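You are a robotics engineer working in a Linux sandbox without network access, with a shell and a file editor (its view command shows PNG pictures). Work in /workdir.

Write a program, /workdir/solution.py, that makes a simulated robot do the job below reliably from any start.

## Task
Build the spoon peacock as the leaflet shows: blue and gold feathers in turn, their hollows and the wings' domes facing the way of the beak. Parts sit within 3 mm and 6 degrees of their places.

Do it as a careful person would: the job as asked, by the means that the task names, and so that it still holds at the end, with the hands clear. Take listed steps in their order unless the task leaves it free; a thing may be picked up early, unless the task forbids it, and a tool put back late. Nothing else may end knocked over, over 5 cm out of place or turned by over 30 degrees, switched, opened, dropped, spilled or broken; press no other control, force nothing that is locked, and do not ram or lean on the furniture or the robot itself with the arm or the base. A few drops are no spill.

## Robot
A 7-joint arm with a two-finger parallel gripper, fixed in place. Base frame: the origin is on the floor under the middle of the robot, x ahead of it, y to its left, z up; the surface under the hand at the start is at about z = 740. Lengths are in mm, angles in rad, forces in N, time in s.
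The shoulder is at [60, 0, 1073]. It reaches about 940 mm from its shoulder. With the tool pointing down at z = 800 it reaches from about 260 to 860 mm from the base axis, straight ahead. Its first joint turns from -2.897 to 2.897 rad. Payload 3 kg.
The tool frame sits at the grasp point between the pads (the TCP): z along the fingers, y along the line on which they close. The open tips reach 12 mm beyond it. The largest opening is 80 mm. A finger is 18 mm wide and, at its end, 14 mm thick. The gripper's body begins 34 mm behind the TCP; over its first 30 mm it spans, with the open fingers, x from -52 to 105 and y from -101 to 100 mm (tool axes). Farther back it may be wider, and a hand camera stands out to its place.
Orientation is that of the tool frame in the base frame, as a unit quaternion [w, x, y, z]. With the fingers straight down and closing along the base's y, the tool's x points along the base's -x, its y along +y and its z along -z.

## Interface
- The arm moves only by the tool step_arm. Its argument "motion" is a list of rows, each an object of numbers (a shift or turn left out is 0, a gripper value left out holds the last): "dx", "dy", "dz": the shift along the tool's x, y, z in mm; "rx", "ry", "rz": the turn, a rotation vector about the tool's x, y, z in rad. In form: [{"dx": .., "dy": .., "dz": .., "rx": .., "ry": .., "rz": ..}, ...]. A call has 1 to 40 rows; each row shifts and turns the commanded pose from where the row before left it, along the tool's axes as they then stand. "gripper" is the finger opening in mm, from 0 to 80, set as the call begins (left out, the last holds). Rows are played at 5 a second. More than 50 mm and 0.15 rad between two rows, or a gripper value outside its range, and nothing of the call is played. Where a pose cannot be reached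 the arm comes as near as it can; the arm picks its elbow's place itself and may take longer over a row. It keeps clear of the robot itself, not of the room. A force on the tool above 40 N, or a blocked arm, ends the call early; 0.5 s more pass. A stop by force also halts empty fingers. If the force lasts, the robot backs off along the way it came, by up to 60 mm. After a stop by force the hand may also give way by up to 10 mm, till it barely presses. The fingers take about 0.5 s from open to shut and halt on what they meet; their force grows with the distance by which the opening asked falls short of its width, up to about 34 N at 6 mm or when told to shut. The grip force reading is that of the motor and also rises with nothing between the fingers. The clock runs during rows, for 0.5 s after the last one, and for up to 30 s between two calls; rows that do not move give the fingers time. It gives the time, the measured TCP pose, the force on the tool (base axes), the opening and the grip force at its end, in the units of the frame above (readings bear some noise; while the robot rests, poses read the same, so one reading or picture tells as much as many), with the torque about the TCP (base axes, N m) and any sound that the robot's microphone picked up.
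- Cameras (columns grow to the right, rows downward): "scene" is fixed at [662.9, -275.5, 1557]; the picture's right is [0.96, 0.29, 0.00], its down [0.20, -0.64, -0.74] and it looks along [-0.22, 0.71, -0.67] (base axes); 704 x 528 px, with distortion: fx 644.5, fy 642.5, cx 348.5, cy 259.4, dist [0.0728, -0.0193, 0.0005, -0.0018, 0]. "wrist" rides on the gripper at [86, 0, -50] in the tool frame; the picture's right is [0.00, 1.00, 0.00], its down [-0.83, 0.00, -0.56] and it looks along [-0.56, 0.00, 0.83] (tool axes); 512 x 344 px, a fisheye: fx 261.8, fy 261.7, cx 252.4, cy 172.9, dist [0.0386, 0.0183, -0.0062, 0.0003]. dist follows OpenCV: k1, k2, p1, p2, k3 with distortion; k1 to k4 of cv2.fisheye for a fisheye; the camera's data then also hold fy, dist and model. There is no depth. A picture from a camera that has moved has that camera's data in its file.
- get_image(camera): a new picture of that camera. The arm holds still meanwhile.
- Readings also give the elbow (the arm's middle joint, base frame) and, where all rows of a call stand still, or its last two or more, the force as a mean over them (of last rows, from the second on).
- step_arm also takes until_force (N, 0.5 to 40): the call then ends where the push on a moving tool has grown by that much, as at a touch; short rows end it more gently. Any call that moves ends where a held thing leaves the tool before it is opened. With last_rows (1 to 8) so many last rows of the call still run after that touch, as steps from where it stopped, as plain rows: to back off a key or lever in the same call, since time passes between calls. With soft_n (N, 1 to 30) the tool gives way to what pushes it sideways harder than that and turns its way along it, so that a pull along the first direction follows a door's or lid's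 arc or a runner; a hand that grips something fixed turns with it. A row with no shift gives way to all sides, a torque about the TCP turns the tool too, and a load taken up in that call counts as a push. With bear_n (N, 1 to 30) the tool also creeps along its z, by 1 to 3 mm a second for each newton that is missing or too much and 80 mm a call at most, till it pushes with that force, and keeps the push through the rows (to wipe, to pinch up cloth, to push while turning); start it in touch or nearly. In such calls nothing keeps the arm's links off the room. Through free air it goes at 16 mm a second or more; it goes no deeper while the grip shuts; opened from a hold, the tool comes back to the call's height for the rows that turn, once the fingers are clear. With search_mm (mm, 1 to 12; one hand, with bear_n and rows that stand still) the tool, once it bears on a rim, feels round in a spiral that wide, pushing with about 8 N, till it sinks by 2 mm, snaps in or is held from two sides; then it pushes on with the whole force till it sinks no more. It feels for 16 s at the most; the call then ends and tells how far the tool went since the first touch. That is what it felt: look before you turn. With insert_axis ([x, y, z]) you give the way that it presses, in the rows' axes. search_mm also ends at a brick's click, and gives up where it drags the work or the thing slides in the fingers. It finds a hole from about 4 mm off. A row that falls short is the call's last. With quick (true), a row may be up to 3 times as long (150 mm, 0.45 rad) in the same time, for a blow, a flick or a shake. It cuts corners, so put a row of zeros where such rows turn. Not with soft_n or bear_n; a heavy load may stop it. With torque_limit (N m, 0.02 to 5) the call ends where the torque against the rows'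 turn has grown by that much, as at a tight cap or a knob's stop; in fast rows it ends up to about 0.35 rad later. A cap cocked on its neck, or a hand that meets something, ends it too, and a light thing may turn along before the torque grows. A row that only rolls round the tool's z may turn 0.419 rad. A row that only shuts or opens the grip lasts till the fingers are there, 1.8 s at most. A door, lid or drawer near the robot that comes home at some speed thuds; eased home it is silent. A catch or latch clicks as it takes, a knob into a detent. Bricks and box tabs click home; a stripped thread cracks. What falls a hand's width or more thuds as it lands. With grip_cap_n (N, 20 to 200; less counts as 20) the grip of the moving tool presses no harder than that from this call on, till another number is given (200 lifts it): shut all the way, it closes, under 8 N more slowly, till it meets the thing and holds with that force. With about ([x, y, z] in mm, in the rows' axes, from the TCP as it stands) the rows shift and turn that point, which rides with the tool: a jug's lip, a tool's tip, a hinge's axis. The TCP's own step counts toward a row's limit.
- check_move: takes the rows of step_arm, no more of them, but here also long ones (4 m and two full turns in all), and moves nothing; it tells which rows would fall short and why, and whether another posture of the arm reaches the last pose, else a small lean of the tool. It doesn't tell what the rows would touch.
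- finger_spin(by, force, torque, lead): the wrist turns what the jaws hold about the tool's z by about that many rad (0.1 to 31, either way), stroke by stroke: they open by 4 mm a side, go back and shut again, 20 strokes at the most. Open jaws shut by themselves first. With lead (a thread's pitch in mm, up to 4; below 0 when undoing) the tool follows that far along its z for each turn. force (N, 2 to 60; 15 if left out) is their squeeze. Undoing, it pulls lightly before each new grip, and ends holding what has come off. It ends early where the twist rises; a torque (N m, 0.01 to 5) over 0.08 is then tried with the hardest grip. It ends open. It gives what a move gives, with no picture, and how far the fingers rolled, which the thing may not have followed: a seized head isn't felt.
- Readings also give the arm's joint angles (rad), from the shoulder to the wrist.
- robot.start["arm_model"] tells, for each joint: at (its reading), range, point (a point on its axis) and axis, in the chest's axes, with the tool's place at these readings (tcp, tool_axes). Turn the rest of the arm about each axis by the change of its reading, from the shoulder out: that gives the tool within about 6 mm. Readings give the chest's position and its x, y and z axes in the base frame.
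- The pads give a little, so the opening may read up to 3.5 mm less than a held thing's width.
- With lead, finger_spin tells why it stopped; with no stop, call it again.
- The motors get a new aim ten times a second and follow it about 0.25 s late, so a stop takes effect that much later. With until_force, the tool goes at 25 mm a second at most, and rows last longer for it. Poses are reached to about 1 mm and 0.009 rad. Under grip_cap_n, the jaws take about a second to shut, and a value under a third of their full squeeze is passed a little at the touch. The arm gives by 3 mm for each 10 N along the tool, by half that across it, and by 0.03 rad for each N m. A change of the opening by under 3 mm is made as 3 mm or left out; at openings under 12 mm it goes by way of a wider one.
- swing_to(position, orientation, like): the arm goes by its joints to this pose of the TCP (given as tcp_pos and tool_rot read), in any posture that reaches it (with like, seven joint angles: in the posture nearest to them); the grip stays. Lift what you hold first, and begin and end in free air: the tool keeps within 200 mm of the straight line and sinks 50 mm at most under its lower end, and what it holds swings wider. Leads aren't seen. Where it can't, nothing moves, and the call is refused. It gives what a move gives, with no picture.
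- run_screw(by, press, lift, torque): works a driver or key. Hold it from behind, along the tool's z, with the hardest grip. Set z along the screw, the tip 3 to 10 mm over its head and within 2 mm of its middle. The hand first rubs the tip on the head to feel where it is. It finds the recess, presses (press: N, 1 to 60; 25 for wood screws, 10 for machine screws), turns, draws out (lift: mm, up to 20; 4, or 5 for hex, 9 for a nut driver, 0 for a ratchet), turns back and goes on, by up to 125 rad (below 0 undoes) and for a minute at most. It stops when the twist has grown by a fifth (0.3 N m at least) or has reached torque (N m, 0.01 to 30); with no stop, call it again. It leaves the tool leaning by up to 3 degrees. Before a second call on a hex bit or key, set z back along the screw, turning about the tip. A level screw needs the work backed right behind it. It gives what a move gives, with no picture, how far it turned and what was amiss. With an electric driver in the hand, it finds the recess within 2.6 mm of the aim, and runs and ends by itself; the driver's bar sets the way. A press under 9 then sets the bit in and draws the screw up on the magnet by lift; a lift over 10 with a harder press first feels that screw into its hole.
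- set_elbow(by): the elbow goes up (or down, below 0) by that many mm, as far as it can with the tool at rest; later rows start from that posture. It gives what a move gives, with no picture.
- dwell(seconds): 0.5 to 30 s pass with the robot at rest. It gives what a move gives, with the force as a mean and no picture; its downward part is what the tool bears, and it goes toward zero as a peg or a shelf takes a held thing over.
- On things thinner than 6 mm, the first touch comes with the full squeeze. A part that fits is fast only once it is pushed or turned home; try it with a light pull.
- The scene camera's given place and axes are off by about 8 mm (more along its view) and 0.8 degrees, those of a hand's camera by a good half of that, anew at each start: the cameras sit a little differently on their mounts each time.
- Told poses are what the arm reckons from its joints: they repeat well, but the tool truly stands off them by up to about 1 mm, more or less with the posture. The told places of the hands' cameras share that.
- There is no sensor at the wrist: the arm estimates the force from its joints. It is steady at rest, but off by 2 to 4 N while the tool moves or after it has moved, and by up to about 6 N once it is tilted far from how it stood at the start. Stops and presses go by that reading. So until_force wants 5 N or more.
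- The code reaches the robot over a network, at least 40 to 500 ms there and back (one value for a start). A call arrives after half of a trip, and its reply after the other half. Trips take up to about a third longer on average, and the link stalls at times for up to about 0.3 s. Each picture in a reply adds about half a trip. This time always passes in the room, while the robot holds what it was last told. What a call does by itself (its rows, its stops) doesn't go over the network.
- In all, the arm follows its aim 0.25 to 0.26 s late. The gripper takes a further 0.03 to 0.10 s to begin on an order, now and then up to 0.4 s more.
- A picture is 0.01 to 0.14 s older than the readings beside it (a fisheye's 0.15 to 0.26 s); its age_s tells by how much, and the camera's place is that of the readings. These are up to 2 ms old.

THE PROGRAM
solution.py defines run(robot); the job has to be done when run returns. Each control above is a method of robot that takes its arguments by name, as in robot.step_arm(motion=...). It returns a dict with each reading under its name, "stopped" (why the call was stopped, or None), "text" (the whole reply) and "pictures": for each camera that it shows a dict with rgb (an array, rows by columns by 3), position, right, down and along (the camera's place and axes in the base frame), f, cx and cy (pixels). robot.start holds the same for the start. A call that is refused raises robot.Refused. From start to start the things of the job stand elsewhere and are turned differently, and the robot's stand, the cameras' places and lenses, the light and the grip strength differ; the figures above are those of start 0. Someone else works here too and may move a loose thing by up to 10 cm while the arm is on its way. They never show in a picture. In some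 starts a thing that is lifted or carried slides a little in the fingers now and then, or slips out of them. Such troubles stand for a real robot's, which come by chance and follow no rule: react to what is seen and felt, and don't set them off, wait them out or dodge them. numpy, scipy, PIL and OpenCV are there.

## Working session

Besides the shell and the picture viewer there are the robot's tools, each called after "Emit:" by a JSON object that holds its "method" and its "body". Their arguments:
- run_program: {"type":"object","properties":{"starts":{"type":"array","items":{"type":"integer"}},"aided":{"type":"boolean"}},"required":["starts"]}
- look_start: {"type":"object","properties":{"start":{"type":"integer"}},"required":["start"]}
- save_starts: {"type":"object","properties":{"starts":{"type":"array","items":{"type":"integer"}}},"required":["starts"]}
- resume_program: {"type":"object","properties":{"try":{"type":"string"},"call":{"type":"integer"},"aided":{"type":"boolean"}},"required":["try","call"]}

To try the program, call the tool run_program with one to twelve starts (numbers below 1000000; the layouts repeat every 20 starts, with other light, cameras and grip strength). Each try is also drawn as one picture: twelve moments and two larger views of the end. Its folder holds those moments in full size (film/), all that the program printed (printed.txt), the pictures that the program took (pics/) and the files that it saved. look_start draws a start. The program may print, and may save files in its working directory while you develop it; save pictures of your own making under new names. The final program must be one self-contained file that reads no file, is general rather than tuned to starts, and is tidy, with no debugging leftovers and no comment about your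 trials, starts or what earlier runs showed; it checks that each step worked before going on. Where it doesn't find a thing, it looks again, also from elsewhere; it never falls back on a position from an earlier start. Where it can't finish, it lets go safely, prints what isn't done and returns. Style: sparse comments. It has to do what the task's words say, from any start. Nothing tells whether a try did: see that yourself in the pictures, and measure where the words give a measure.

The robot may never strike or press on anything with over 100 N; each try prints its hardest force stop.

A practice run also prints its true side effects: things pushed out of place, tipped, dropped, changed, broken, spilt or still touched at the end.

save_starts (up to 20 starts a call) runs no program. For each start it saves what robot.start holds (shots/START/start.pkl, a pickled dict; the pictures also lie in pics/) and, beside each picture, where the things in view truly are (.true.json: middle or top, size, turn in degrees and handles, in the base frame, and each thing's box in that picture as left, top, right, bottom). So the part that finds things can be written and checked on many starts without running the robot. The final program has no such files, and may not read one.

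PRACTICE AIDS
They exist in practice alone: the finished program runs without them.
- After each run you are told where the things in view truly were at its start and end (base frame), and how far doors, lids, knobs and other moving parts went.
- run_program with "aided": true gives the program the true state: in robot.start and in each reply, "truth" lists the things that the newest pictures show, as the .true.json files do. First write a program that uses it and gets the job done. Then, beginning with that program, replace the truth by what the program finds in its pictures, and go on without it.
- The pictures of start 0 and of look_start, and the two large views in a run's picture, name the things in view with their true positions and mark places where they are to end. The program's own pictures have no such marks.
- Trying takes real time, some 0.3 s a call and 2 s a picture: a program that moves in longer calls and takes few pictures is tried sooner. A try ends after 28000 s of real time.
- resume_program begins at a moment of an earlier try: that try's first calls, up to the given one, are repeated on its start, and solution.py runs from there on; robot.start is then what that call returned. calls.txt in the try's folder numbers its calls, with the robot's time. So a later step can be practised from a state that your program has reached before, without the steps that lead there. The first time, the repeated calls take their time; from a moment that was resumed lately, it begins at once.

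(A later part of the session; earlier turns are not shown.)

Emit:
{"method": "run_program", "body": {"starts": [508,509,510,511,512,513,514,515,516,517,518,519]}}

```text
start 508: the program ran to its end; ended at 866 s after 500 calls; force stops 0; side effects: none; picture: runs/040_start508/film.png
truly, at the start (base frame, mm): peacock plinth middle [598.0, 406.0, 780.0], turned -108.0 degrees; tail fan middle [810.0, 235.0, 803.0], turned -53.0 degrees; blue feather middle [397.0, 607.0, 812.0], turned -73.0 degrees; gold feather middle [327.0, 560.0, 812.0], turned -73.0 degrees; blue feather middle [411.0, 559.0, 812.0], turned -73.0 degrees; gold feather middle [342.0, 512.0, 812.0], turned -73.0 degrees; blue feather middle [426.0, 512.0, 812.0], turned -73.0 degrees; gold feather middle [357.0, 464.0, 812.0], turned -73.0 degrees; blue feather middle [440.0, 464.0, 812.0], turned -73.0 degrees; leg tube middle [743.0, 215.0, 777.0], turned -53.0 degrees; leg tube middle [773.0, 176.0, 777.0], turned -53.0 degrees; peacock body middle [728.0, 310.0, 795.0], turned -53.0 degrees; wing middle [622.0, 243.0, 785.0], turned -53.0 degrees; wing middle [655.0, 199.0, 785.0], turned -53.0 degrees; peacock neck middle [533.0, 100.0, 747.0], turned -72.0 degrees; crest middle [689.0, 162.0, 769.0], turned -53.0 degrees
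truly, at the end (base frame, mm): peacock plinth middle [597.0, 427.0, 780.0], turned -46.0 degrees; tail fan middle [625.0, 454.0, 821.0], turned -46.0 degrees; blue feather middle [568.0, 516.0, 865.0], turned -46.0 degrees; gold feather middle [583.0, 501.0, 888.0], turned -46.0 degrees; blue feather middle [684.0, 393.0, 865.0], turned -46.0 degrees; gold feather middle [671.0, 410.0, 888.0], turned -46.0 degrees; blue feather middle [602.0, 480.0, 904.0], turned -46.0 degrees; gold feather middle [628.0, 456.0, 910.0], turned -46.0 degrees; blue feather middle [650.0, 430.0, 904.0], turned -46.0 degrees; leg tube middle [577.0, 425.0, 785.0], turned -45.0 degrees; leg tube middle [594.0, 407.0, 785.0], turned -46.0 degrees; peacock body middle [585.0, 415.0, 837.0], turned -46.0 degrees; wing middle [556.0, 454.0, 880.0], turned -49.0 degrees; wing middle [622.0, 385.0, 880.0], turned -44.0 degrees; peacock neck middle [559.0, 388.0, 904.0], turned -46.0 degrees; crest middle [562.0, 388.0, 969.0], turned -46.0 degrees
The peacock is built.

start 509: the program ran to its end; ended at 1790 s after 692 calls; force stops 0; side effects: peacock neck on the floor; picture: runs/040_start509/film.png
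truly, at the start (base frame, mm): peacock plinth middle [625.0, 107.0, 780.0], turned -109.0 degrees; tail fan middle [562.0, -430.0, 803.0], turned -98.0 degrees; blue feather middle [402.0, 163.0, 812.0], turned -53.0 degrees; gold feather middle [353.0, 95.0, 812.0], turned -53.0 degrees; blue feather middle [432.0, 123.0, 812.0], turned -53.0 degrees; gold feather middle [383.0, 55.0, 812.0], turned -53.0 degrees; blue feather middle [462.0, 83.0, 812.0], turned -53.0 degrees; gold feather middle [413.0, 15.0, 812.0], turned -53.0 degrees; blue feather middle [492.0, 43.0, 812.0], turned -53.0 degrees; leg tube middle [501.0, -396.0, 777.0], turned -98.0 degrees; leg tube middle [494.0, -446.0, 777.0], turned -98.0 degrees; peacock body middle [557.0, -318.0, 795.0], turned -98.0 degrees; wing middle [434.0, -291.0, 785.0], turned -98.0 degrees; wing middle [426.0, -346.0, 785.0], turned -98.0 degrees; peacock neck middle [339.0, -436.0, 747.0], turned -145.0 degrees; crest middle [424.0, -396.0, 769.0], turned -98.0 degrees
truly, at the end (base frame, mm): peacock plinth middle [625.0, 107.0, 780.0], turned -109.0 degrees; tail fan middle [662.0, 95.0, 821.0], turned -109.0 degrees; blue feather middle [636.0, 15.0, 865.0], turned -109.0 degrees; gold feather middle [643.0, 35.0, 888.0], turned -109.0 degrees; blue feather middle [692.0, 174.0, 865.0], turned -109.0 degrees; gold feather middle [686.0, 153.0, 888.0], turned -109.0 degrees; blue feather middle [652.0, 61.0, 904.0], turned -109.0 degrees; gold feather middle [667.0, 94.0, 910.0], turned -109.0 degrees; blue feather middle [676.0, 127.0, 904.0], turned -109.0 degrees; leg tube middle [614.0, 124.0, 785.0], turned -107.0 degrees; leg tube middle [606.0, 101.0, 785.0], turned -119.0 degrees; peacock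 body middle [610.0, 112.0, 837.0], turned -109.0 degrees; wing middle [632.0, 155.0, 880.0], turned -109.0 degrees; wing middle [601.0, 65.0, 880.0], turned -108.0 degrees; peacock neck middle [516.0, 625.0, 7.0], turned 143.0 degrees; crest middle [426.0, -396.0, 769.0], turned -98.0 degrees
the neck seems to have slid in the fingers
the neck did not go in
the neck slipped out of the fingers
the neck was not found
the neck was not found
the neck lies out of the hand's reach
the neck lies out of the hand's reach
the neck lies out of the hand's reach
the neck lies out of the hand's reach
the neck lies out of the hand's reach
the neck lies out of the hand's reach
the neck lies out of the hand's reach
the neck lies out of the hand's reach
the neck lies out of the hand's reach
the neck lies out of the hand's reach
the neck lies out of the hand's reach
the neck lies out of the hand's reach
the neck lies out of the hand's reach
the neck lies out of the hand's reach
the neck lies out of the hand's reach
the neck lies out of the hand's reach
the neck lies out of the hand's reach
the neck lies out of the hand's reach
the neck lies out of the hand's reach
the neck lies out of the hand's reach
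the neck lies out of the hand's reach
the neck lies out of the hand's reach
the neck lies out of the hand's reach
the neck lies out of the hand's reach
Not in place: neck, crest

start 510: the program ran to its end; ended at 1368 s after 722 calls; force stops 1, the hardest at 40 N; side effects: none; picture: runs/040_start510/film.png
truly, at the start (base frame, mm): peacock plinth middle [307.0, 387.0, 780.0], turned -109.0 degrees; tail fan middle [538.0, 209.0, 803.0], turned -46.0 degrees; blue feather middle [217.0, 711.0, 812.0], turned -52.0 degrees; gold feather middle [170.0, 642.0, 812.0], turned -52.0 degrees; blue feather middle [248.0, 672.0, 812.0], turned -52.0 degrees; gold feather middle [201.0, 603.0, 812.0], turned -52.0 degrees; blue feather middle [279.0, 633.0, 812.0], turned -52.0 degrees; gold feather middle [232.0, 563.0, 812.0], turned -52.0 degrees; blue feather middle [310.0, 593.0, 812.0], turned -52.0 degrees; leg tube middle [474.0, 181.0, 777.0], turned -46.0 degrees; leg tube middle [509.0, 145.0, 777.0], turned -46.0 degrees; peacock body middle [447.0, 273.0, 795.0], turned -46.0 degrees; wing middle [350.0, 193.0, 785.0], turned -46.0 degrees; wing middle [389.0, 153.0, 785.0], turned -46.0 degrees; peacock neck middle [716.0, 202.0, 747.0], turned 154.0 degrees; crest middle [427.0, 121.0, 769.0], turned -46.0 degrees
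truly, at the end (base frame, mm): peacock plinth middle [487.0, 431.0, 780.0], turned -57.0 degrees; tail fan middle [518.0, 452.0, 821.0], turned -57.0 degrees; blue feather middle [473.0, 523.0, 865.0], turned -57.0 degrees; gold feather middle [485.0, 505.0, 888.0], turned -57.0 degrees; blue feather middle [567.0, 382.0, 865.0], turned -57.0 degrees; gold feather middle [555.0, 400.0, 888.0], turned -57.0 degrees; blue feather middle [501.0, 482.0, 904.0], turned -57.0 degrees; gold feather middle [523.0, 455.0, 910.0], turned -57.0 degrees; blue feather middle [540.0, 424.0, 904.0], turned -57.0 degrees; leg tube middle [467.0, 432.0, 785.0], turned -56.0 degrees; leg tube middle [480.0, 412.0, 785.0], turned -58.0 degrees; peacock body middle [473.0, 421.0, 837.0], turned -57.0 degrees; wing middle [452.0, 465.0, 880.0], turned -59.0 degrees; wing middle [503.0, 385.0, 880.0], turned -54.0 degrees; peacock neck middle [441.0, 401.0, 904.0], turned -57.0 degrees; crest middle [444.0, 403.0, 969.0], turned -57.0 degrees
the gold feather seems to have slid in the fingers
the gold feather did not go in
no clear way was found
the wing slipped out of the fingers
the wing slipped out of the fingers
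the neck slipped out of the fingers
The peacock is built.

start 511: the program ran to its end; ended at 791 s after 508 calls; force stops 0; side effects: none; picture: runs/040_start511/film.png
truly, at the start (base frame, mm): peacock plinth middle [484.0, 347.0, 780.0], turned -139.0 degrees; tail fan middle [635.0, 140.0, 803.0], turned -45.0 degrees; blue feather middle [337.0, 624.0, 812.0], turned -67.0 degrees; gold feather middle [273.0, 570.0, 812.0], turned -67.0 degrees; blue feather middle [356.0, 578.0, 812.0], turned -67.0 degrees; gold feather middle [293.0, 524.0, 812.0], turned -67.0 degrees; blue feather middle [376.0, 532.0, 812.0], turned -67.0 degrees; gold feather middle [312.0, 478.0, 812.0], turned -67.0 degrees; blue feather middle [396.0, 486.0, 812.0], turned -67.0 degrees; leg tube middle [571.0, 112.0, 777.0], turned -45.0 degrees; leg tube middle [606.0, 76.0, 777.0], turned -45.0 degrees; peacock body middle [543.0, 204.0, 795.0], turned -45.0 degrees; wing middle [447.0, 123.0, 785.0], turned -45.0 degrees; wing middle [486.0, 84.0, 785.0], turned -45.0 degrees; peacock neck middle [682.0, 23.0, 747.0], turned 177.0 degrees; crest middle [524.0, 51.0, 769.0], turned -45.0 degrees
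truly, at the end (base frame, mm): peacock plinth middle [485.0, 347.0, 780.0], turned -62.0 degrees; tail fan middle [519.0, 365.0, 821.0], turned -63.0 degrees; blue feather middle [482.0, 441.0, 865.0], turned -63.0 degrees; gold feather middle [492.0, 422.0, 889.0], turned -63.0 degrees; blue feather middle [559.0, 290.0, 865.0], turned -62.0 degrees; gold feather middle [549.0, 310.0, 888.0], turned -62.0 degrees; blue feather middle [504.0, 397.0, 904.0], turned -63.0 degrees; gold feather middle [521.0, 366.0, 910.0], turned -62.0 degrees; blue feather middle [536.0, 335.0, 904.0], turned -62.0 degrees; leg tube middle [465.0, 350.0, 785.0], turned -68.0 degrees; leg tube middle [476.0, 329.0, 785.0], turned -62.0 degrees; peacock body middle [470.0, 340.0, 837.0], turned -62.0 degrees; wing middle [453.0, 384.0, 880.0], turned -64.0 degrees; wing middle [497.0, 300.0, 880.0], turned -61.0 degrees; peacock neck middle [437.0, 322.0, 904.0], turned -62.0 degrees; crest middle [440.0, 323.0, 969.0], turned -62.0 degrees
The peacock is built.

start 512: the program ran to its end; ended at 1021 s after 608 calls; force stops 0; side effects: none; picture: runs/040_start512/film.png
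truly, at the start (base frame, mm): peacock plinth middle [415.0, -124.0, 780.0], turned -59.0 degrees; tail fan middle [528.0, -427.0, 803.0], turned -80.0 degrees; blue feather middle [596.0, 206.0, 812.0], turned -96.0 degrees; gold feather middle [514.0, 189.0, 812.0], turned -96.0 degrees; blue feather middle [591.0, 156.0, 812.0], turned -96.0 degrees; gold feather middle [509.0, 140.0, 812.0], turned -96.0 degrees; blue feather middle [586.0, 106.0, 812.0], turned -96.0 degrees; gold feather middle [504.0, 90.0, 812.0], turned -96.0 degrees; blue feather middle [580.0, 56.0, 812.0], turned -96.0 degrees; leg tube middle [459.0, -413.0, 777.0], turned -80.0 degrees; leg tube middle [468.0, -463.0, 777.0], turned -80.0 degrees; peacock body middle [489.0, -322.0, 795.0], turned -80.0 degrees; wing middle [364.0, -334.0, 785.0], turned -80.0 degrees; wing middle [373.0, -388.0, 785.0], turned -80.0 degrees; peacock neck middle [547.0, -187.0, 747.0], turned 44.0 degrees; crest middle [387.0, -437.0, 769.0], turned -80.0 degrees
truly, at the end (base frame, mm): peacock plinth middle [475.0, -65.0, 780.0], turned -121.0 degrees; tail fan middle [508.0, -85.0, 821.0], turned -122.0 degrees; blue feather middle [555.0, -15.0, 865.0], turned -121.0 degrees; gold feather middle [544.0, -34.0, 888.0], turned -121.0 degrees; blue feather middle [465.0, -159.0, 865.0], turned -122.0 degrees; gold feather middle [478.0, -141.0, 888.0], turned -122.0 degrees; blue feather middle [530.0, -58.0, 904.0], turned -121.0 degrees; gold feather middle [513.0, -88.0, 910.0], turned -122.0 degrees; blue feather middle [493.0, -117.0, 904.0], turned -122.0 degrees; leg tube middle [455.0, -68.0, 785.0], turned -122.0 degrees; peacock body middle [461.0, -57.0, 837.0], turned -121.0 degrees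; wing middle [490.0, -19.0, 880.0], turned -124.0 degrees; wing middle [441.0, -100.0, 880.0], turned -119.0 degrees; peacock neck middle [429.0, -37.0, 904.0], turned -121.0 degrees; crest middle [432.0, -38.0, 969.0], turned -121.0 degrees
the neck seems to have slid in the fingers
The peacock is built.

start 513: the program ran to its end; ended at 1240 s after 680 calls; force stops 0; side effects: none; picture: runs/040_start513/film.png
truly, at the start (base frame, mm): peacock plinth middle [417.0, 340.0, 780.0], turned -91.0 degrees; tail fan middle [731.0, 221.0, 803.0], turned -49.0 degrees; blue feather middle [342.0, 688.0, 812.0], turned -61.0 degrees; gold feather middle [285.0, 627.0, 812.0], turned -61.0 degrees; blue feather middle [367.0, 644.0, 812.0], turned -61.0 degrees; gold feather middle [309.0, 583.0, 812.0], turned -61.0 degrees; blue feather middle [391.0, 601.0, 812.0], turned -61.0 degrees; gold feather middle [334.0, 540.0, 812.0], turned -61.0 degrees; blue feather middle [416.0, 557.0, 812.0], turned -61.0 degrees; leg tube middle [666.0, 196.0, 777.0], turned -49.0 degrees; leg tube middle [699.0, 159.0, 777.0], turned -49.0 degrees; peacock body middle [643.0, 290.0, 795.0], turned -49.0 degrees; wing middle [543.0, 214.0, 785.0], turned -49.0 degrees; wing middle [579.0, 173.0, 785.0], turned -49.0 degrees; peacock neck middle [482.0, 79.0, 747.0], turned 5.0 degrees; crest middle [616.0, 139.0, 769.0], turned -49.0 degrees
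truly, at the end (base frame, mm): peacock plinth middle [399.0, 381.0, 780.0], turned -54.0 degrees; tail fan middle [429.0, 404.0, 821.0], turned -54.0 degrees; blue feather middle [382.0, 474.0, 865.0], turned -54.0 degrees; gold feather middle [395.0, 456.0, 888.0], turned -54.0 degrees; blue feather middle [481.0, 336.0, 865.0], turned -54.0 degrees; gold feather middle [468.0, 354.0, 888.0], turned -54.0 degrees; blue feather middle [411.0, 433.0, 904.0], turned -54.0 degrees; gold feather middle [434.0, 407.0, 910.0], turned -54.0 degrees; blue feather middle [451.0, 376.0, 904.0], turned -54.0 degrees; leg tube middle [393.0, 362.0, 785.0], turned -54.0 degrees; peacock body middle [385.0, 371.0, 837.0], turned -54.0 degrees; wing middle [361.0, 413.0, 880.0], turned -56.0 degrees; wing middle [418.0, 336.0, 880.0], turned -52.0 degrees; peacock neck middle [354.0, 349.0, 904.0], turned -54.0 degrees; crest middle [357.0, 351.0, 969.0], turned -54.0 degrees
the gold feather slipped out of the fingers
the crest seems to have slid in the fingers
The peacock is built.

start 514: the program ran to its end; ended at 1391 s after 783 calls; force stops 1, the hardest at 46 N; side effects: none; picture: runs/040_start514/film.png
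truly, at the start (base frame, mm): peacock plinth middle [407.0, 440.0, 780.0], turned 133.0 degrees; tail fan middle [730.0, 368.0, 803.0], turned -39.0 degrees; blue feather middle [231.0, 716.0, 812.0], turned -36.0 degrees; gold feather middle [205.0, 637.0, 812.0], turned -36.0 degrees; blue feather middle [272.0, 687.0, 812.0], turned -36.0 degrees; gold feather middle [245.0, 608.0, 812.0], turned -36.0 degrees; blue feather middle [312.0, 658.0, 812.0], turned -36.0 degrees; gold feather middle [285.0, 578.0, 812.0], turned -36.0 degrees; blue feather middle [353.0, 628.0, 812.0], turned -36.0 degrees; leg tube middle [670.0, 333.0, 777.0], turned -39.0 degrees; leg tube middle [709.0, 302.0, 777.0], turned -39.0 degrees; peacock body middle [632.0, 422.0, 795.0], turned -39.0 degrees; wing middle [546.0, 330.0, 785.0], turned -39.0 degrees; wing middle [589.0, 296.0, 785.0], turned -39.0 degrees; peacock neck middle [614.0, 134.0, 747.0], turned 110.0 degrees; crest middle [630.0, 268.0, 769.0], turned -39.0 degrees
truly, at the end (base frame, mm): peacock plinth middle [367.0, 439.0, 780.0], turned -32.0 degrees; tail fan middle [387.0, 472.0, 821.0], turned -32.0 degrees; blue feather middle [316.0, 519.0, 865.0], turned -32.0 degrees; gold feather middle [335.0, 508.0, 888.0], turned -32.0 degrees; blue feather middle [460.0, 429.0, 865.0], turned -32.0 degrees; gold feather middle [442.0, 441.0, 888.0], turned -32.0 degrees; blue feather middle [359.0, 493.0, 904.0], turned -32.0 degrees; gold feather middle [390.0, 475.0, 910.0], turned -32.0 degrees; blue feather middle [418.0, 456.0, 904.0], turned -32.0 degrees; leg tube middle [349.0, 432.0, 785.0], turned 10.0 degrees; peacock body middle [358.0, 425.0, 837.0], turned -32.0 degrees; wing middle [321.0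, 455.0, 880.0], turned -34.0 degrees; wing middle [402.0, 405.0, 880.0], turned -30.0 degrees; peacock neck middle [338.0, 394.0, 904.0], turned -32.0 degrees; crest middle [341.0, 397.0, 969.0], turned -32.0 degrees
the gold feather seems to have slid in the fingers
the blue feather seems to have slid in the fingers
the blue feather slipped out of the fingers
the blue feather did not go in
the blue feather did not go in
the blue feather did not go in
the blue feather slipped out of the fingers
the tube slipped out of the fingers
The peacock is built.

start 515: the program ran to its end; ended at 1034 s after 541 calls; force stops 0; side effects: none; picture: runs/040_start515/film.png
truly, at the start (base frame, mm): peacock plinth middle [507.0, 300.0, 780.0], turned -90.0 degrees; tail fan middle [845.0, 178.0, 803.0], turned -39.0 degrees; blue feather middle [340.0, 553.0, 812.0], turned -75.0 degrees; gold feather middle [269.0, 509.0, 812.0], turned -75.0 degrees; blue feather middle [353.0, 505.0, 812.0], turned -75.0 degrees; gold feather middle [282.0, 461.0, 812.0], turned -75.0 degrees; blue feather middle [365.0, 457.0, 812.0], turned -75.0 degrees; gold feather middle [294.0, 412.0, 812.0], turned -75.0 degrees; blue feather middle [378.0, 408.0, 812.0], turned -75.0 degrees; leg tube middle [785.0, 143.0, 777.0], turned -39.0 degrees; leg tube middle [824.0, 111.0, 777.0], turned -39.0 degrees; peacock body middle [747.0, 231.0, 795.0], turned -39.0 degrees; wing middle [661.0, 140.0, 785.0], turned -39.0 degrees; wing middle [703.0, 106.0, 785.0], turned -39.0 degrees; peacock neck middle [591.0, 306.0, 747.0], turned 6.0 degrees; crest middle [745.0, 78.0, 769.0], turned -39.0 degrees
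truly, at the end (base frame, mm): peacock plinth middle [488.0, 321.0, 780.0], turned -81.0 degrees; tail fan middle [526.0, 327.0, 821.0], turned -81.0 degrees; blue feather middle [515.0, 411.0, 865.0], turned -81.0 degrees; gold feather middle [519.0, 389.0, 889.0], turned -81.0 degrees; blue feather middle [541.0, 244.0, 865.0], turned -81.0 degrees; gold feather middle [538.0, 265.0, 888.0], turned -81.0 degrees; blue feather middle [523.0, 362.0, 904.0], turned -81.0 degrees; gold feather middle [530.0, 327.0, 910.0], turned -81.0 degrees; blue feather middle [534.0, 293.0, 904.0], turned -81.0 degrees; leg tube middle [471.0, 330.0, 785.0], turned -78.0 degrees; leg tube middle [475.0, 306.0, 785.0], turned -81.0 degrees; peacock body middle [472.0, 318.0, 837.0], turned -81.0 degrees; wing middle [470.0, 366.0, 880.0], turned -83.0 degrees; wing middle [485.0, 272.0, 880.0], turned -79.0 degrees; peacock neck middle [434.0, 312.0, 904.0], turned -81.0 degrees; crest middle [438.0, 314.0, 969.0], turned -82.0 degrees
The peacock is built.

start 516: the program ran to its end; ended at 687 s after 352 calls; force stops 0; side effects: none; picture: runs/040_start516/film.png
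truly, at the start (base frame, mm): peacock plinth middle [582.0, 441.0, 780.0], turned -163.0 degrees; tail fan middle [831.0, 282.0, 803.0], turned -39.0 degrees; blue feather middle [348.0, 727.0, 812.0], turned -23.0 degrees; gold feather middle [339.0, 644.0, 812.0], turned -23.0 degrees; blue feather middle [394.0, 707.0, 812.0], turned -23.0 degrees; gold feather middle [385.0, 624.0, 812.0], turned -23.0 degrees; blue feather middle [440.0, 687.0, 812.0], turned -23.0 degrees; gold feather middle [431.0, 604.0, 812.0], turned -23.0 degrees; blue feather middle [486.0, 668.0, 812.0], turned -23.0 degrees; leg tube middle [771.0, 248.0, 777.0], turned -39.0 degrees; leg tube middle [810.0, 216.0, 777.0], turned -39.0 degrees; peacock body middle [733.0, 336.0, 795.0], turned -39.0 degrees; wing middle [646.0, 245.0, 785.0], turned -39.0 degrees; wing middle [689.0, 210.0, 785.0], turned -39.0 degrees; peacock neck middle [556.0, 226.0, 747.0], turned 40.0 degrees; crest middle [731.0, 182.0, 769.0], turned -39.0 degrees
truly, at the end (base frame, mm): peacock plinth middle [484.0, 441.0, 780.0], turned -55.0 degrees; tail fan middle [515.0, 463.0, 821.0], turned -56.0 degrees; blue feather middle [470.0, 534.0, 866.0], turned -56.0 degrees; gold feather middle [483.0, 516.0, 889.0], turned -56.0 degrees; blue feather middle [565.0, 394.0, 864.0], turned -56.0 degrees; gold feather middle [553.0, 412.0, 888.0], turned -56.0 degrees; blue feather middle [498.0, 493.0, 904.0], turned -56.0 degrees; gold feather middle [519.0, 464.0, 910.0], turned -56.0 degrees; blue feather middle [538.0, 435.0, 904.0], turned -56.0 degrees; leg tube middle [464.0, 442.0, 785.0], turned -55.0 degrees; peacock body middle [733.0, 336.0, 795.0], turned -39.0 degrees; wing middle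 [646.0, 245.0, 785.0], turned -39.0 degrees; wing middle [689.0, 210.0, 785.0], turned -39.0 degrees; peacock neck middle [556.0, 226.0, 747.0], turned 40.0 degrees; crest middle [731.0, 183.0, 769.0], turned -39.0 degrees
the tube slipped out of the fingers
the tube lies out of the hand's reach
the tube lies out of the hand's reach
the tube lies out of the hand's reach
the tube lies out of the hand's reach
the tube lies out of the hand's reach
the tube lies out of the hand's reach
the tube lies out of the hand's reach
the tube lies out of the hand's reach
the tube lies out of the hand's reach
the tube lies out of the hand's reach
the tube lies out of the hand's reach
the tube lies out of the hand's reach
the tube lies out of the hand's reach
the tube lies out of the hand's reach
the tube lies out of the hand's reach
the tube lies out of the hand's reach
the tube lies out of the hand's reach
the tube lies out of the hand's reach
the tube lies out of the hand's reach
the tube lies out of the hand's reach
the tube lies out of the hand's reach
the tube lies out of the hand's reach
the tube lies out of the hand's reach
the tube lies out of the hand's reach
the tube lies out of the hand's reach
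the tube lies out of the hand's reach
the tube lies out of the hand's reach
the tube lies out of the hand's reach
the tube lies out of the hand's reach
Not in place: tube, body, wing, wing, neck, crest

start 517: the program ran to its end; ended at 1032 s after 558 calls; force stops 0; side effects: none; picture: runs/040_start517/film.png
truly, at the start (base frame, mm): peacock plinth middle [578.0, 380.0, 780.0], turned 128.0 degrees; tail fan middle [789.0, 152.0, 803.0], turned -53.0 degrees; blue feather middle [330.0, 596.0, 812.0], turned -54.0 degrees; gold feather middle [280.0, 528.0, 812.0], turned -54.0 degrees; blue feather middle [359.0, 556.0, 812.0], turned -54.0 degrees; gold feather middle [310.0, 488.0, 812.0], turned -54.0 degrees; blue feather middle [389.0, 515.0, 812.0], turned -54.0 degrees; gold feather middle [339.0, 448.0, 812.0], turned -54.0 degrees; blue feather middle [419.0, 475.0, 812.0], turned -54.0 degrees; leg tube middle [722.0, 132.0, 777.0], turned -53.0 degrees; leg tube middle [753.0, 93.0, 777.0], turned -53.0 degrees; peacock body middle [706.0, 227.0, 795.0], turned -53.0 degrees; wing middle [601.0, 159.0, 785.0], turned -53.0 degrees; wing middle [634.0, 115.0, 785.0], turned -53.0 degrees; peacock neck middle [785.0, 331.0, 747.0], turned -70.0 degrees; crest middle [668.0, 78.0, 769.0], turned -53.0 degrees
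truly, at the end (base frame, mm): peacock plinth middle [583.0, 327.0, 780.0], turned -37.0 degrees; tail fan middle [606.0, 358.0, 821.0], turned -37.0 degrees; blue feather middle [539.0, 410.0, 865.0], turned -37.0 degrees; gold feather middle [557.0, 398.0, 889.0], turned -37.0 degrees; blue feather middle [675.0, 309.0, 865.0], turned -37.0 degrees; gold feather middle [658.0, 322.0, 888.0], turned -37.0 degrees; blue feather middle [580.0, 381.0, 904.0], turned -37.0 degrees; gold feather middle [608.0, 361.0, 910.0], turned -37.0 degrees; blue feather middle [635.0, 338.0, 904.0], turned -37.0 degrees; leg tube middle [563.0, 322.0, 785.0], turned -37.0 degrees; leg tube middle [583.0, 307.0, 785.0], turned -37.0 degrees; peacock body middle [573.0, 314.0, 837.0], turned -37.0 degrees; wing middle [538.0, 347.0, 880.0], turned -39.0 degrees; wing middle [614.0, 289.0, 880.0], turned -35.0 degrees; peacock neck middle [550.0, 283.0, 904.0], turned -37.0 degrees; crest middle [552.0, 286.0, 969.0], turned -37.0 degrees
the plinth is not where it was
The peacock is built.

start 518: the program ran to its end; ended at 1052 s after 623 calls; force stops 0; side effects: none; picture: runs/040_start518/film.png
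truly, at the start (base frame, mm): peacock plinth middle [492.0, 111.0, 780.0], turned -2.0 degrees; tail fan middle [661.0, -192.0, 803.0], turned -87.0 degrees; blue feather middle [474.0, 371.0, 812.0], turned -93.0 degrees; gold feather middle [393.0, 351.0, 812.0], turned -93.0 degrees; blue feather middle [471.0, 322.0, 812.0], turned -93.0 degrees; gold feather middle [390.0, 301.0, 812.0], turned -93.0 degrees; blue feather middle [468.0, 272.0, 812.0], turned -93.0 degrees; gold feather middle [387.0, 251.0, 812.0], turned -93.0 degrees; blue feather middle [465.0, 222.0, 812.0], turned -93.0 degrees; leg tube middle [595.0, -171.0, 777.0], turned -87.0 degrees; leg tube middle [598.0, -221.0, 777.0], turned -87.0 degrees; peacock body middle [635.0, -84.0, 795.0], turned -87.0 degrees; wing middle [509.0, -81.0, 785.0], turned -87.0 degrees; wing middle [512.0, -136.0, 785.0], turned -87.0 degrees; peacock neck middle [398.0, -241.0, 747.0], turned 133.0 degrees; crest middle [520.0, -186.0, 769.0], turned -87.0 degrees
truly, at the end (base frame, mm): peacock plinth middle [592.0, 91.0, 780.0], turned -73.0 degrees; tail fan middle [629.0, 101.0, 821.0], turned -73.0 degrees; blue feather middle [607.0, 183.0, 865.0], turned -73.0 degrees; gold feather middle [613.0, 162.0, 888.0], turned -73.0 degrees; blue feather middle [657.0, 21.0, 865.0], turned -73.0 degrees; gold feather middle [649.0, 42.0, 888.0], turned -73.0 degrees; blue feather middle [621.0, 135.0, 904.0], turned -73.0 degrees; gold feather middle [633.0, 99.0, 910.0], turned -73.0 degrees; blue feather middle [642.0, 69.0, 904.0], turned -73.0 degrees; leg tube middle [574.0, 97.0, 785.0], turned -71.0 degrees; peacock body middle [576.0, 86.0, 837.0], turned -73.0 degrees; wing middle [568.0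, 133.0, 880.0], turned -75.0 degrees; wing middle [595.0, 42.0, 880.0], turned -71.0 degrees; peacock neck middle [540.0, 75.0, 904.0], turned -73.0 degrees; crest middle [544.0, 76.0, 969.0], turned -73.0 degrees; feather block middle [424.0, 299.0, 750.0], turned -93.0 degrees
the wing slipped out of the fingers
The peacock is built.

start 519: the program ran to its end; ended at 1415 s after 549 calls; force stops 0; side effects: none; picture: runs/040_start519/film.png
truly, at the start (base frame, mm): peacock plinth middle [467.0, 444.0, 780.0], turned 32.0 degrees; tail fan middle [670.0, 266.0, 803.0], turned -48.0 degrees; blue feather middle [261.0, 616.0, 812.0], turned -46.0 degrees; gold feather middle [221.0, 542.0, 812.0], turned -46.0 degrees; blue feather middle [296.0, 580.0, 812.0], turned -46.0 degrees; gold feather middle [256.0, 507.0, 812.0], turned -46.0 degrees; blue feather middle [331.0, 544.0, 812.0], turned -46.0 degrees; gold feather middle [291.0, 471.0, 812.0], turned -46.0 degrees; blue feather middle [366.0, 508.0, 812.0], turned -46.0 degrees; leg tube middle [605.0, 241.0, 777.0], turned -48.0 degrees; leg tube middle [639.0, 204.0, 777.0], turned -48.0 degrees; peacock body middle [581.0, 334.0, 795.0], turned -48.0 degrees; wing middle [482.0, 257.0, 785.0], turned -48.0 degrees; wing middle [519.0, 216.0, 785.0], turned -48.0 degrees; peacock neck middle [369.0, 280.0, 747.0], turned -145.0 degrees; crest middle [556.0, 182.0, 769.0], turned -48.0 degrees
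truly, at the end (base frame, mm): peacock plinth middle [464.0, 402.0, 780.0], turned -57.0 degrees; tail fan middle [496.0, 422.0, 821.0], turned -59.0 degrees; blue feather middle [261.0, 616.0, 812.0], turned -46.0 degrees; gold feather middle [221.0, 542.0, 812.0], turned -46.0 degrees; blue feather middle [296.0, 580.0, 812.0], turned -46.0 degrees; gold feather middle [256.0, 507.0, 812.0], turned -46.0 degrees; blue feather middle [331.0, 544.0, 812.0], turned -46.0 degrees; gold feather middle [406.0, 630.0, 744.0], turned -149.0 degrees; blue feather middle [366.0, 509.0, 812.0], turned -46.0 degrees; leg tube middle [605.0, 241.0, 777.0], turned -48.0 degrees; leg tube middle [639.0, 204.0, 777.0], turned -48.0 degrees; peacock body middle [581.0, 334.0, 795.0], turned -48.0 degrees; wing middle [482.0, 257.0, 785.0], turned -48.0 degrees; wing middle [519.0, 216.0, 785.0], turned -48.0 degrees; peacock neck middle [369.0, 280.0, 747.0], turned -145.0 degrees; crest middle [556.0, 182.0, 769.0], turned -48.0 degrees
the gold feather seems to have slid in the fingers
the gold feather slipped out of the fingers
the gold feather did not go in
the gold feather did not go in
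the gold feather did not go in
the gold feather slipped out of the fingers
Not in place: gold feather, gold feather, gold feather, blue feather, blue feather, blue feather, blue feather, tube, tube, body, wing, wing, neck, crest
```

```bash
cd /workdir; cp solution.py solution_040.py.bak; cp -r src src_040; ls runs/040_start516 runs/040_start519; cat src/h_plan.py
```

```text
runs/040_start516:
calls.txt
film
film.png
pics
printed.txt
solution.py

runs/040_start519:
calls.txt
film
film.png
pics
printed.txt
solution.py

    # ------------------------------------------------------------ planning

    def rate(self, thing, pose, lift, grips):
        """How well each grip suits the thing at this pose, from which it leaves by lift; 0 if not at all."""
        goals = np.array([[pose @ g.pose, pose @ g.pose @ shift(z=-45), shift(*lift) @ pose @ g.pose] for g in grips])
        cloud = self.room.cloud(self.group(thing))
        distances = np.linalg.norm((cloud - apply(pose, thing.shape.middle))[:, :2], axis=1)
        near, cloud, merits = cloud[distances < 270 + np.hypot(*lift[:2])], cloud[distances < 480], np.zeros(len(grips))
        gaps = [self.room.clearance(poses, g.opening, near).min() for poses, g in zip(goals, grips)]
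        clear = np.flatnonzero(np.array(gaps) > 0.3)
        if len(clear):
            q, room = self.arm.chain.postures(goals[clear].reshape(-1, 4, 4))
            balls = self.arm.chain.balls(q[::3])
            whole = np.ptp(q[:, 6].reshape(-1, 3), axis=1) < 1.5
            for k, spare, arm in zip(clear, room.reshape(-1, 3).min(1) * whole, balls):
                if spare > 0.08 and self.room.clearance(goals[k, :1], grips[k].opening, cloud, arm[None])[0] > 0.3:
                    merits[k] = min(spare / 0.5, 1) * (0.5 + min(gaps[k] / 16, 0.5)) / (1 + 0.5 * grips[k].cost)
        return merits

    def rate_at(self, part, place=None):
        """Ratings of the part's grips where it is, or at a place; to put it in, its tip has to be free and in sight."""
        def serves(grip):
            sight = unit(apply(inv(grip.pose @ self.eye.mount), part.tip))
            free = not part.tang or apply(grip.pose, [(-9.5, 0, 12), (9.5, 0, 12)])[:, 2].min() > 4
            return free and grip.pose[2, 2] < 0.1 and grip.width > 4 and abs(sight[1]) < 0.54

        pose = part.pose if place is None else place.pose @ shift(z=place.drop)
        fit = np.array([place is None or not place.depth or serves(grip) for grip in part.grips])
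        place = place or part.place
        lift = (place.pose @ shift(z=place.depth + 26) - pose)[:3, 3] if place and place.depth else (0, 0, 25)
        merits = np.zeros(len(fit))
        if fit.any():
            merits[fit] = self.rate(part, pose, lift, list(itertools.compress(part.grips, fit)))
        return merits

    def free_spots(self, skip, reach):
        """Points among the things on the table that have nothing within reach."""
        spots = np.mgrid[-400:401:20, -500:501:20].reshape(2, -1).T + self.plinth.pose[:2, 3]
        gaps = cKDTree(self.room.cloud(skip)[:, :2]).query(spots)[0]
        return spots[(self.room.outside(spots) < -20) & (gaps > reach)]

    def plan(self, part, failures=0):
        """The grip and the next place for a part: its seat, else a perch or a bed from which it gets there.

        After a slide or misses, other places are preferred. Returns None if no grip suits.
        """
        held = self.arm.held is part
        here = np.eye(len(part.grips))[-1] if held else self.rate_at(part)
        here *= self.random.uniform(0.4, 1, len(here)) ** min(failures + part.picks // 3, 3)
        direct = self.rate_at(part, part.seat)

        def option(merits, place):
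            tried = held and place.key == part.goal.key
            doubtful = not part.trust and place is part.seat and part.kind not in ("fan", "body")
            shunned = held and (doubtful or tried and failures % 3 == 2)
            return here * merits * (0.001 if shunned else 1 + tried), place

        def better(place):
            return place.pose[2, 2] > part.pose[2, 2] + 0.3 or part.parent is self.body and place.owner is not self.body

        options, rated, onward = [option(direct, part.seat)], [], np.sqrt(direct)
        for places in (self.perches, self.beds, lambda part: []):
            if max(merits.max() for merits, _ in options) < 0.08 * here.max():
                rated += [(self.rate_at(part, place), place) for place in places(part)]
                worths = [0.7 * (np.sqrt(merits) * onward).max() + 0.01 * better(place) for merits, place in rated]
                options += [option(worth * merits * (held | (worth > onward)), place)
                            for (merits, place), worth in zip(rated, worths)]
                onward = np.max([onward] + [worth * np.sqrt(merits) for (merits, _), worth in zip(rated, worths)], axis=0)
        merits, place = max(options, key=lambda option: option[0].max())
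        return (part.grips[merits.argmax()], place) if merits.any() else None

    def perches(self, part):
        """Free places in the holders where the part can stand; for a tube or the fan also the seat, turned."""
        if not part.tang:
            seats = {"fan": [Place(self.plinth, part.seat.local, 28, 4, 21)], "tube": [part.seat], "body": []}[part.kind]
            angles = range(0, 360, 45 if part.kind == "tube" else 180)
            return [place.turned(angle) for place in [part.home] + seats for angle in angles]
        slots = [(self.block, 80, -70)] + [(p.home.owner, *p.home.local[:2, 3]) for p in self.parts if p.home and p.tang]
        places = [Place(owner, shift(x, y, 4) @ rz(angle), 16, 1, 8 if part.kind == "wing" else 4)
                  for owner, x, y in slots for angle in (0, 180)]
        places += [Place(self.body, self.neck.seat.local @ rz(angle), 17, 1, 4) for angle in (0, 180) if part.kind == "wing"]
        taken = [p.pose[:3, 3] for p in self.parts if p is not part]
        return [place for place in places if np.linalg.norm(taken - place.pose[:3, 3], axis=1).min() > 15]

    def beds(self, part):
        """Places on the boards and the table where the part could rest: as it does now, or more upright.

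        For a part that has been hard to get at, there are more of them.
        """
        if part.place:
            return []
        count, step = (28, 22.5) if part.snags else (10, 45)
        spots = self.free_spots([part], 35)
        spots = spots[np.argsort(np.abs(np.linalg.norm(spots, axis=1) - 560))]
        chosen = [self.rack.pose[:2, 3], apply(self.block.pose, (0, -33, 0))[:2], apply(self.block.pose, (-15, 35, 0))[:2]]
        for spot in spots:
            if len(chosen) < count and np.linalg.norm(chosen - spot, axis=1).min() > 55:
                chosen.append(spot)
        up = -part.local[2, :3] if self.arm.held is part else part.pose[2, :3]
        nearest = max(RESTS[part.kind], key=lambda rest: rest[2, :3] @ up)
        rests = [nearest if nearest[2, :3] @ up > 0.55 else EYE]
        rests += [rest for rest in RESTS[part.kind]
                  if rest[2, 2] > rests[0][2, 2] + 0.3 and rest[2, :3] @ rests[0][2, :3] > -0.1]
        cloud, places = cKDTree(self.room.cloud([part])), []
        for rest, spot, angle in itertools.product(rests, chosen, np.arange(0, 360, step) + bearing(self.block.pose[:, 0])):
            points = apply(rest, part.shape.skin)
            rest = shift(*-(points.min(0) + points.max(0))[:2] / 2, 3 - points[:, 2].min()) @ rest
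            pose = shift(*spot, self.room.ground(np.array([[*spot, 0]]))[0]) @ rz(angle) @ rest
            points = apply(pose, part.shape.skin)
            if np.ptp(self.room.ground(points)) == 0 and cloud.query(points + (0, 0, 10))[0].min() > 10:
                places.append(Place(None, pose, 0))
        return places

    def ease(self, part):
        return np.sort(self.rate_at(part))[-3:].mean()

    def touches(self, part, ends):
        """Poses in which the shut fingers bear on a lying part, so far from its middle toward its ends."""
        points, grips = apply(part.pose, part.shape.skin), []
        for end in ends:
            near = apply(part.pose, part.shape.middle + (0, 0, end * np.ptp(part.shape.corners[:, 2])))
            heights = points[:, 2] - 0.4 * np.linalg.norm(points - near, axis=1)
            spot = np.r_[points[heights > heights.max() - 2.5, :2].mean(0), points[heights.argmax(), 2]]
            yaws = np.arange(0, 360, 20) + self.random.uniform(0, 20)
            for yaw, lean in itertools.product(yaws, (0, -25, -45, -60, -72, 15, 35)):
                roll = self.random.choice((0, 0, 20, -20))
                pose = hand(spot, yaw, lean) @ rz(roll)
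                pose = pose @ shift(*np.sign(pose[2, :2].round(2)) * (9, 13), -12)  # Their lowest corner is on the spot.
                grips.append(Grip(inv(part.pose) @ pose, 0, 0, (abs(lean) + 2 * abs(roll)) / 40 + 6 * abs(end)))
        return grips

    def raking(self, part):
        """A pose in which the shut fingers bear on a lying part, and a move that draws it into the open."""
        start, points, grips = part.pose, apply(part.pose, part.shape.skin), self.touches(part, (0, -0.35, 0.35))
        grips = ranked(grips, self.rate(part, start, (0, 0, 8), grips), 16)
        cloud = self.room.cloud([part])
        cloud = cKDTree(cloud[cloud[:, 2] > points[:, 2].min() + 3])
        options, middle = [], points.mean(0)
        for distance, angle in itertools.product((35, 70, 120), np.arange(0, 360, 30) + self.random.uniform(0, 30)):
            move = rz(angle)[:3, 0] * distance
            outside = self.room.outside(middle + move)
            inward = outside < max(self.room.outside(middle) - 10, 0)
            if grips and (inward or outside < 50):
                merits = self.rate(part, start, move, grips) * self.rate(part, start, move / 2, grips)
                if merits.any():
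                    gap = cloud.query(points + np.linspace(0.3, 1, 12)[:, None, None] * move)[0].min()
                    part.pose = self.room.settled(part.shape, shift(*move) @ start, 10)
                    part.lie(self.room)
                    merit = (self.ease(part) + distance / 4000) * np.clip(gap / 8, 0.1, 1) ** 2 * merits.max() ** 0.2
                    options.append((merit * (1 if inward else 0.1), start @ grips[merits.argmax()].pose, move))
        part.pose = start
        part.lie(self.room)
        if not options:
            raise Trouble(f"the {part.name} lies out of the hand's reach")
        return max(options, key=lambda option: option[0])[1:]

    def foresee(self, part, margin=0):
        """Ratings of the part's grips where it waits and at its seat, once the parts before it are in.

        The first also hold if the plinth should creep nearer or aside by the margin.
        """
        earlier, start = self.parts[:self.parts.index(part)], self.plinth.pose
        states = [(thing, thing.parent, thing.local) for thing in earlier + [self.plinth]]
        for other in earlier:
            other.parent, other.local = other.seat.owner, other.seat.local
        here, there = self.rate_at(part), self.rate_at(part, part.seat)
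        for angle in (-60, 60):
            if here.any() and there.any():
                self.plinth.pose = shift(*apply(rz(angle), margin * unit((part.pose - start)[:3, 3] * (1, 1, 0)))) @ start
                here = np.minimum(here, self.rate_at(part))
        for thing, parent, local in states:
            thing.parent, thing.local = parent, local
        return here, there

    def suits(self, part, least, margin, ease):
        if not part.place and self.ease(part) < min(least, ease):
            return False
        here, there = self.foresee(part, margin)
        if part.place:
            return (here * there).max() > least or min(here.max(), there.max()) > 2 * least
        return there.max() > least

    def order_feathers(self):
        """Those nearest the plinth go first, and the seats that would overhang the rack are filled last."""
        toward = unit((self.rack.pose - self.plinth.pose)[:3, 3])
        for first, last in ((1, 4), (4, 8)):
            run = slice(first + sum(p.place is p.seat for p in self.parts[first:last]), last)
            self.parts[first:last] = sorted(self.parts[first:last], key=lambda p: (
                p.place is not p.seat, p.place is not None, np.linalg.norm((p.pose - self.plinth.pose)[:2, 3])))
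            seats = sorted((p.seat for p in self.parts[run]), key=lambda seat: (
                3 * abs(seat.local[0, 2]) + 0.5 * self.plinth.pose[:3, :3] @ seat.local[:3, 2] @ toward))
            for part, seat in zip(self.parts[run], seats):
                part.seat = seat

    def plinth_grips(self):
        """By the firmest holds that the parts on it leave free."""
        plinth, load = self.plinth, self.group(self.plinth)[1:]
        holds = ["post", "pins"]
        for part in load:
            holds = {"fan": ["pins"], "tube": ["pin tips"], "body": ["socket"]}.get(part.kind, holds)
        grips = [grip for hold in holds for grip in make_grips(hold)]
        cloud = self.room.cloud([t for t in self.room.things if t not in load])
        grips = [g for g in grips if self.room.clearance(plinth.pose @ g.pose @ [EYE, shift(z=-45)], g.opening, cloud).min() > 1]
        return ranked(grips, self.rate(plinth, plinth.pose, (0, 0, 50), grips))

    def plinth_way(self, goal, grips):
        """A grip and poses that take the plinth to the goal, just above the table."""
        plinth, start = self.plinth, self.plinth.pose
        cloud = self.room.cloud(self.group(plinth))
        cloud = cloud[np.linalg.norm(cloud - start[:3, 3], axis=1) < 450]
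        low, tree = cloud[cloud[:, 2] < TABLE + 45], cKDTree(cloud)
        top = np.vstack([apply(inv(start) @ t.pose, t.shape.skin[::4]) for t in self.group(plinth)[1:]] + [(0, 38, 68)])
        ends = shift(*(goal - start)[:3, 3]) @ start, shift(*(start - goal)[:3, 3]) @ goal
        for via in (goal,) + ends:
            way = [start] + line(start, via, 8, 4) + line(via, goal, 8, 4)
            gaps = [min(np.linalg.norm(np.maximum(np.abs(apply(inv(pose), low)[:, :2]) - (70, 55), 0), axis=1).min(),
                        tree.query(apply(pose, top), distance_upper_bound=40)[0].min() - 8) for pose in way]
            if min(gaps) < min(6, gaps[0] - 0.3) or gaps[-1] < 10:
                continue
            for grip in grips:
                poses = np.array(way[::3] + [goal]) @ grip.pose
                poses = np.vstack([poses, poses[-1:] @ shift(z=-45)])
                q, room = self.arm.chain.postures(poses)
                if (room.min() > 0.06 and np.abs(np.diff(q[:, 6])).max() < 1
                        and self.room.clearance(poses, grip.opening, cloud).min() > 5):
                    return grip, way

    def sites(self, angles):
        """Poses for the plinth, turned by the angles from facing the robot; the handiest first."""
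        start, options = self.plinth.pose, []
        for spot, angle in itertools.product([start[:2, 3], *self.free_spots(self.group(self.plinth), 66)], angles):
            cost = np.linalg.norm(spot - start[:2, 3]) + abs(angle + 3) + 2 * max(0, abs(np.linalg.norm(spot) - 620) - 70)
            options.append((cost, shift(*spot, start[2, 3]) @ rz(bearing(spot) - 90 + angle)))
        return [goal for _, goal in sorted(options, key=lambda option: option[0])]

    def plinth_aside(self, part):
        """A grip and a way to where the plinth lets the hand get on with a lying part; None if that does not help."""
        def merit(pose):
            plinth.pose = pose
            merits = self.rate_at(part)
            if part.kind == "fan" and merits.any():
                merits *= np.max([self.rate_at(part, place) for place in self.perches(part)], axis=0)
            merits = np.r_[merits, 0.15 * self.rate(part, part.pose, (0, 0, 8), touches)]
            plinth.pose = start
            return np.sort(merits)[-2:].mean()

        plinth, start, grips, touches = self.plinth, self.plinth.pose, self.plinth_grips(), self.touches(part, [0])[::2]
        upon = (np.abs(apply(inv(start) @ part.pose, part.shape.middle)[:2]) < (70, 55)).all()
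        part.rest_on(plinth if upon else None)
        enough = 1.5 * merit(start) + 0.03
        if grips and (upon or part.kind == "fan" or merit(raised(start, -1000)) > enough):
            sites = self.sites((-8, 8, -35, 35, -70, 70))
            ways = (self.plinth_way(goal, grips) for goal in sites[:100] + sites[100:1500:7] if merit(goal) > enough)
            return next(filter(None, ways), None)

    def plinth_plan(self):
        """A grip and a way to where the plinth faces the robot with room for the hand; None if it is there."""
        plinth, start, grips = self.plinth, self.plinth.pose, self.plinth_grips()
        options = [start] if unit(start[:2, 1]) @ unit(start[:2, 3]) > 0.8 else []
        options += self.sites((-8, 8, -24, 24))[:240] if grips else []
        checks, ways = [part for part in self.parts[::-1] if not self.seated(part)], {}
        plinth.pose = raised(start, -1000)
        eases = {part: 0.6 * self.ease(part) * (lowest(part.shape, part.pose) < TABLE + 24) for part in checks}
        plinth.pose = start
        levels = ((0.22, 25), (0.1, 15), (0.03, 6))[len(self.group(plinth)) > 1:]
        for demands, (k, goal) in itertools.product(levels, enumerate(options)):
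            if k not in ways:
                ways[k] = None if goal is start else self.plinth_way(goal, grips)
            if ways[k] or goal is start:
                plinth.pose = goal
                self.order_feathers()
                hindrance = next((part for part in checks if not self.suits(part, *demands, eases[part])), None)
                plinth.pose = start
                if hindrance is None:
                    return ways[k]
                checks.sort(key=lambda part: part is not hindrance)
        raise Trouble("there is no room for the peacock")

    def access(self, part):
        """How well a lying part can be gripped when its turn comes, by its best few grips."""
        return np.sort(self.foresee(part, 20)[0])[-4:].mean()

    def parking(self, part):
        """A grip, and beds where the part can still be reached when its turn comes."""
        start, here, beds = part.pose, self.rate_at(part), self.beds(part)
        merits = np.array([here * self.rate_at(part, bed) for bed in beds])
        if not merits.any():
            raise Trouble(f"there is no place to lay the {part.name} aside")
        for row, bed in zip(merits, beds):
            if row.any():
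                part.pose = raised(bed.pose, -3)
                row *= self.access(part) ** 2 + 0.02 * self.rate_at(part).mean()
                part.pose = start
        best = merits.max(0).argmax()
        return part.grips[best], ranked(beds, merits[:, best])
```

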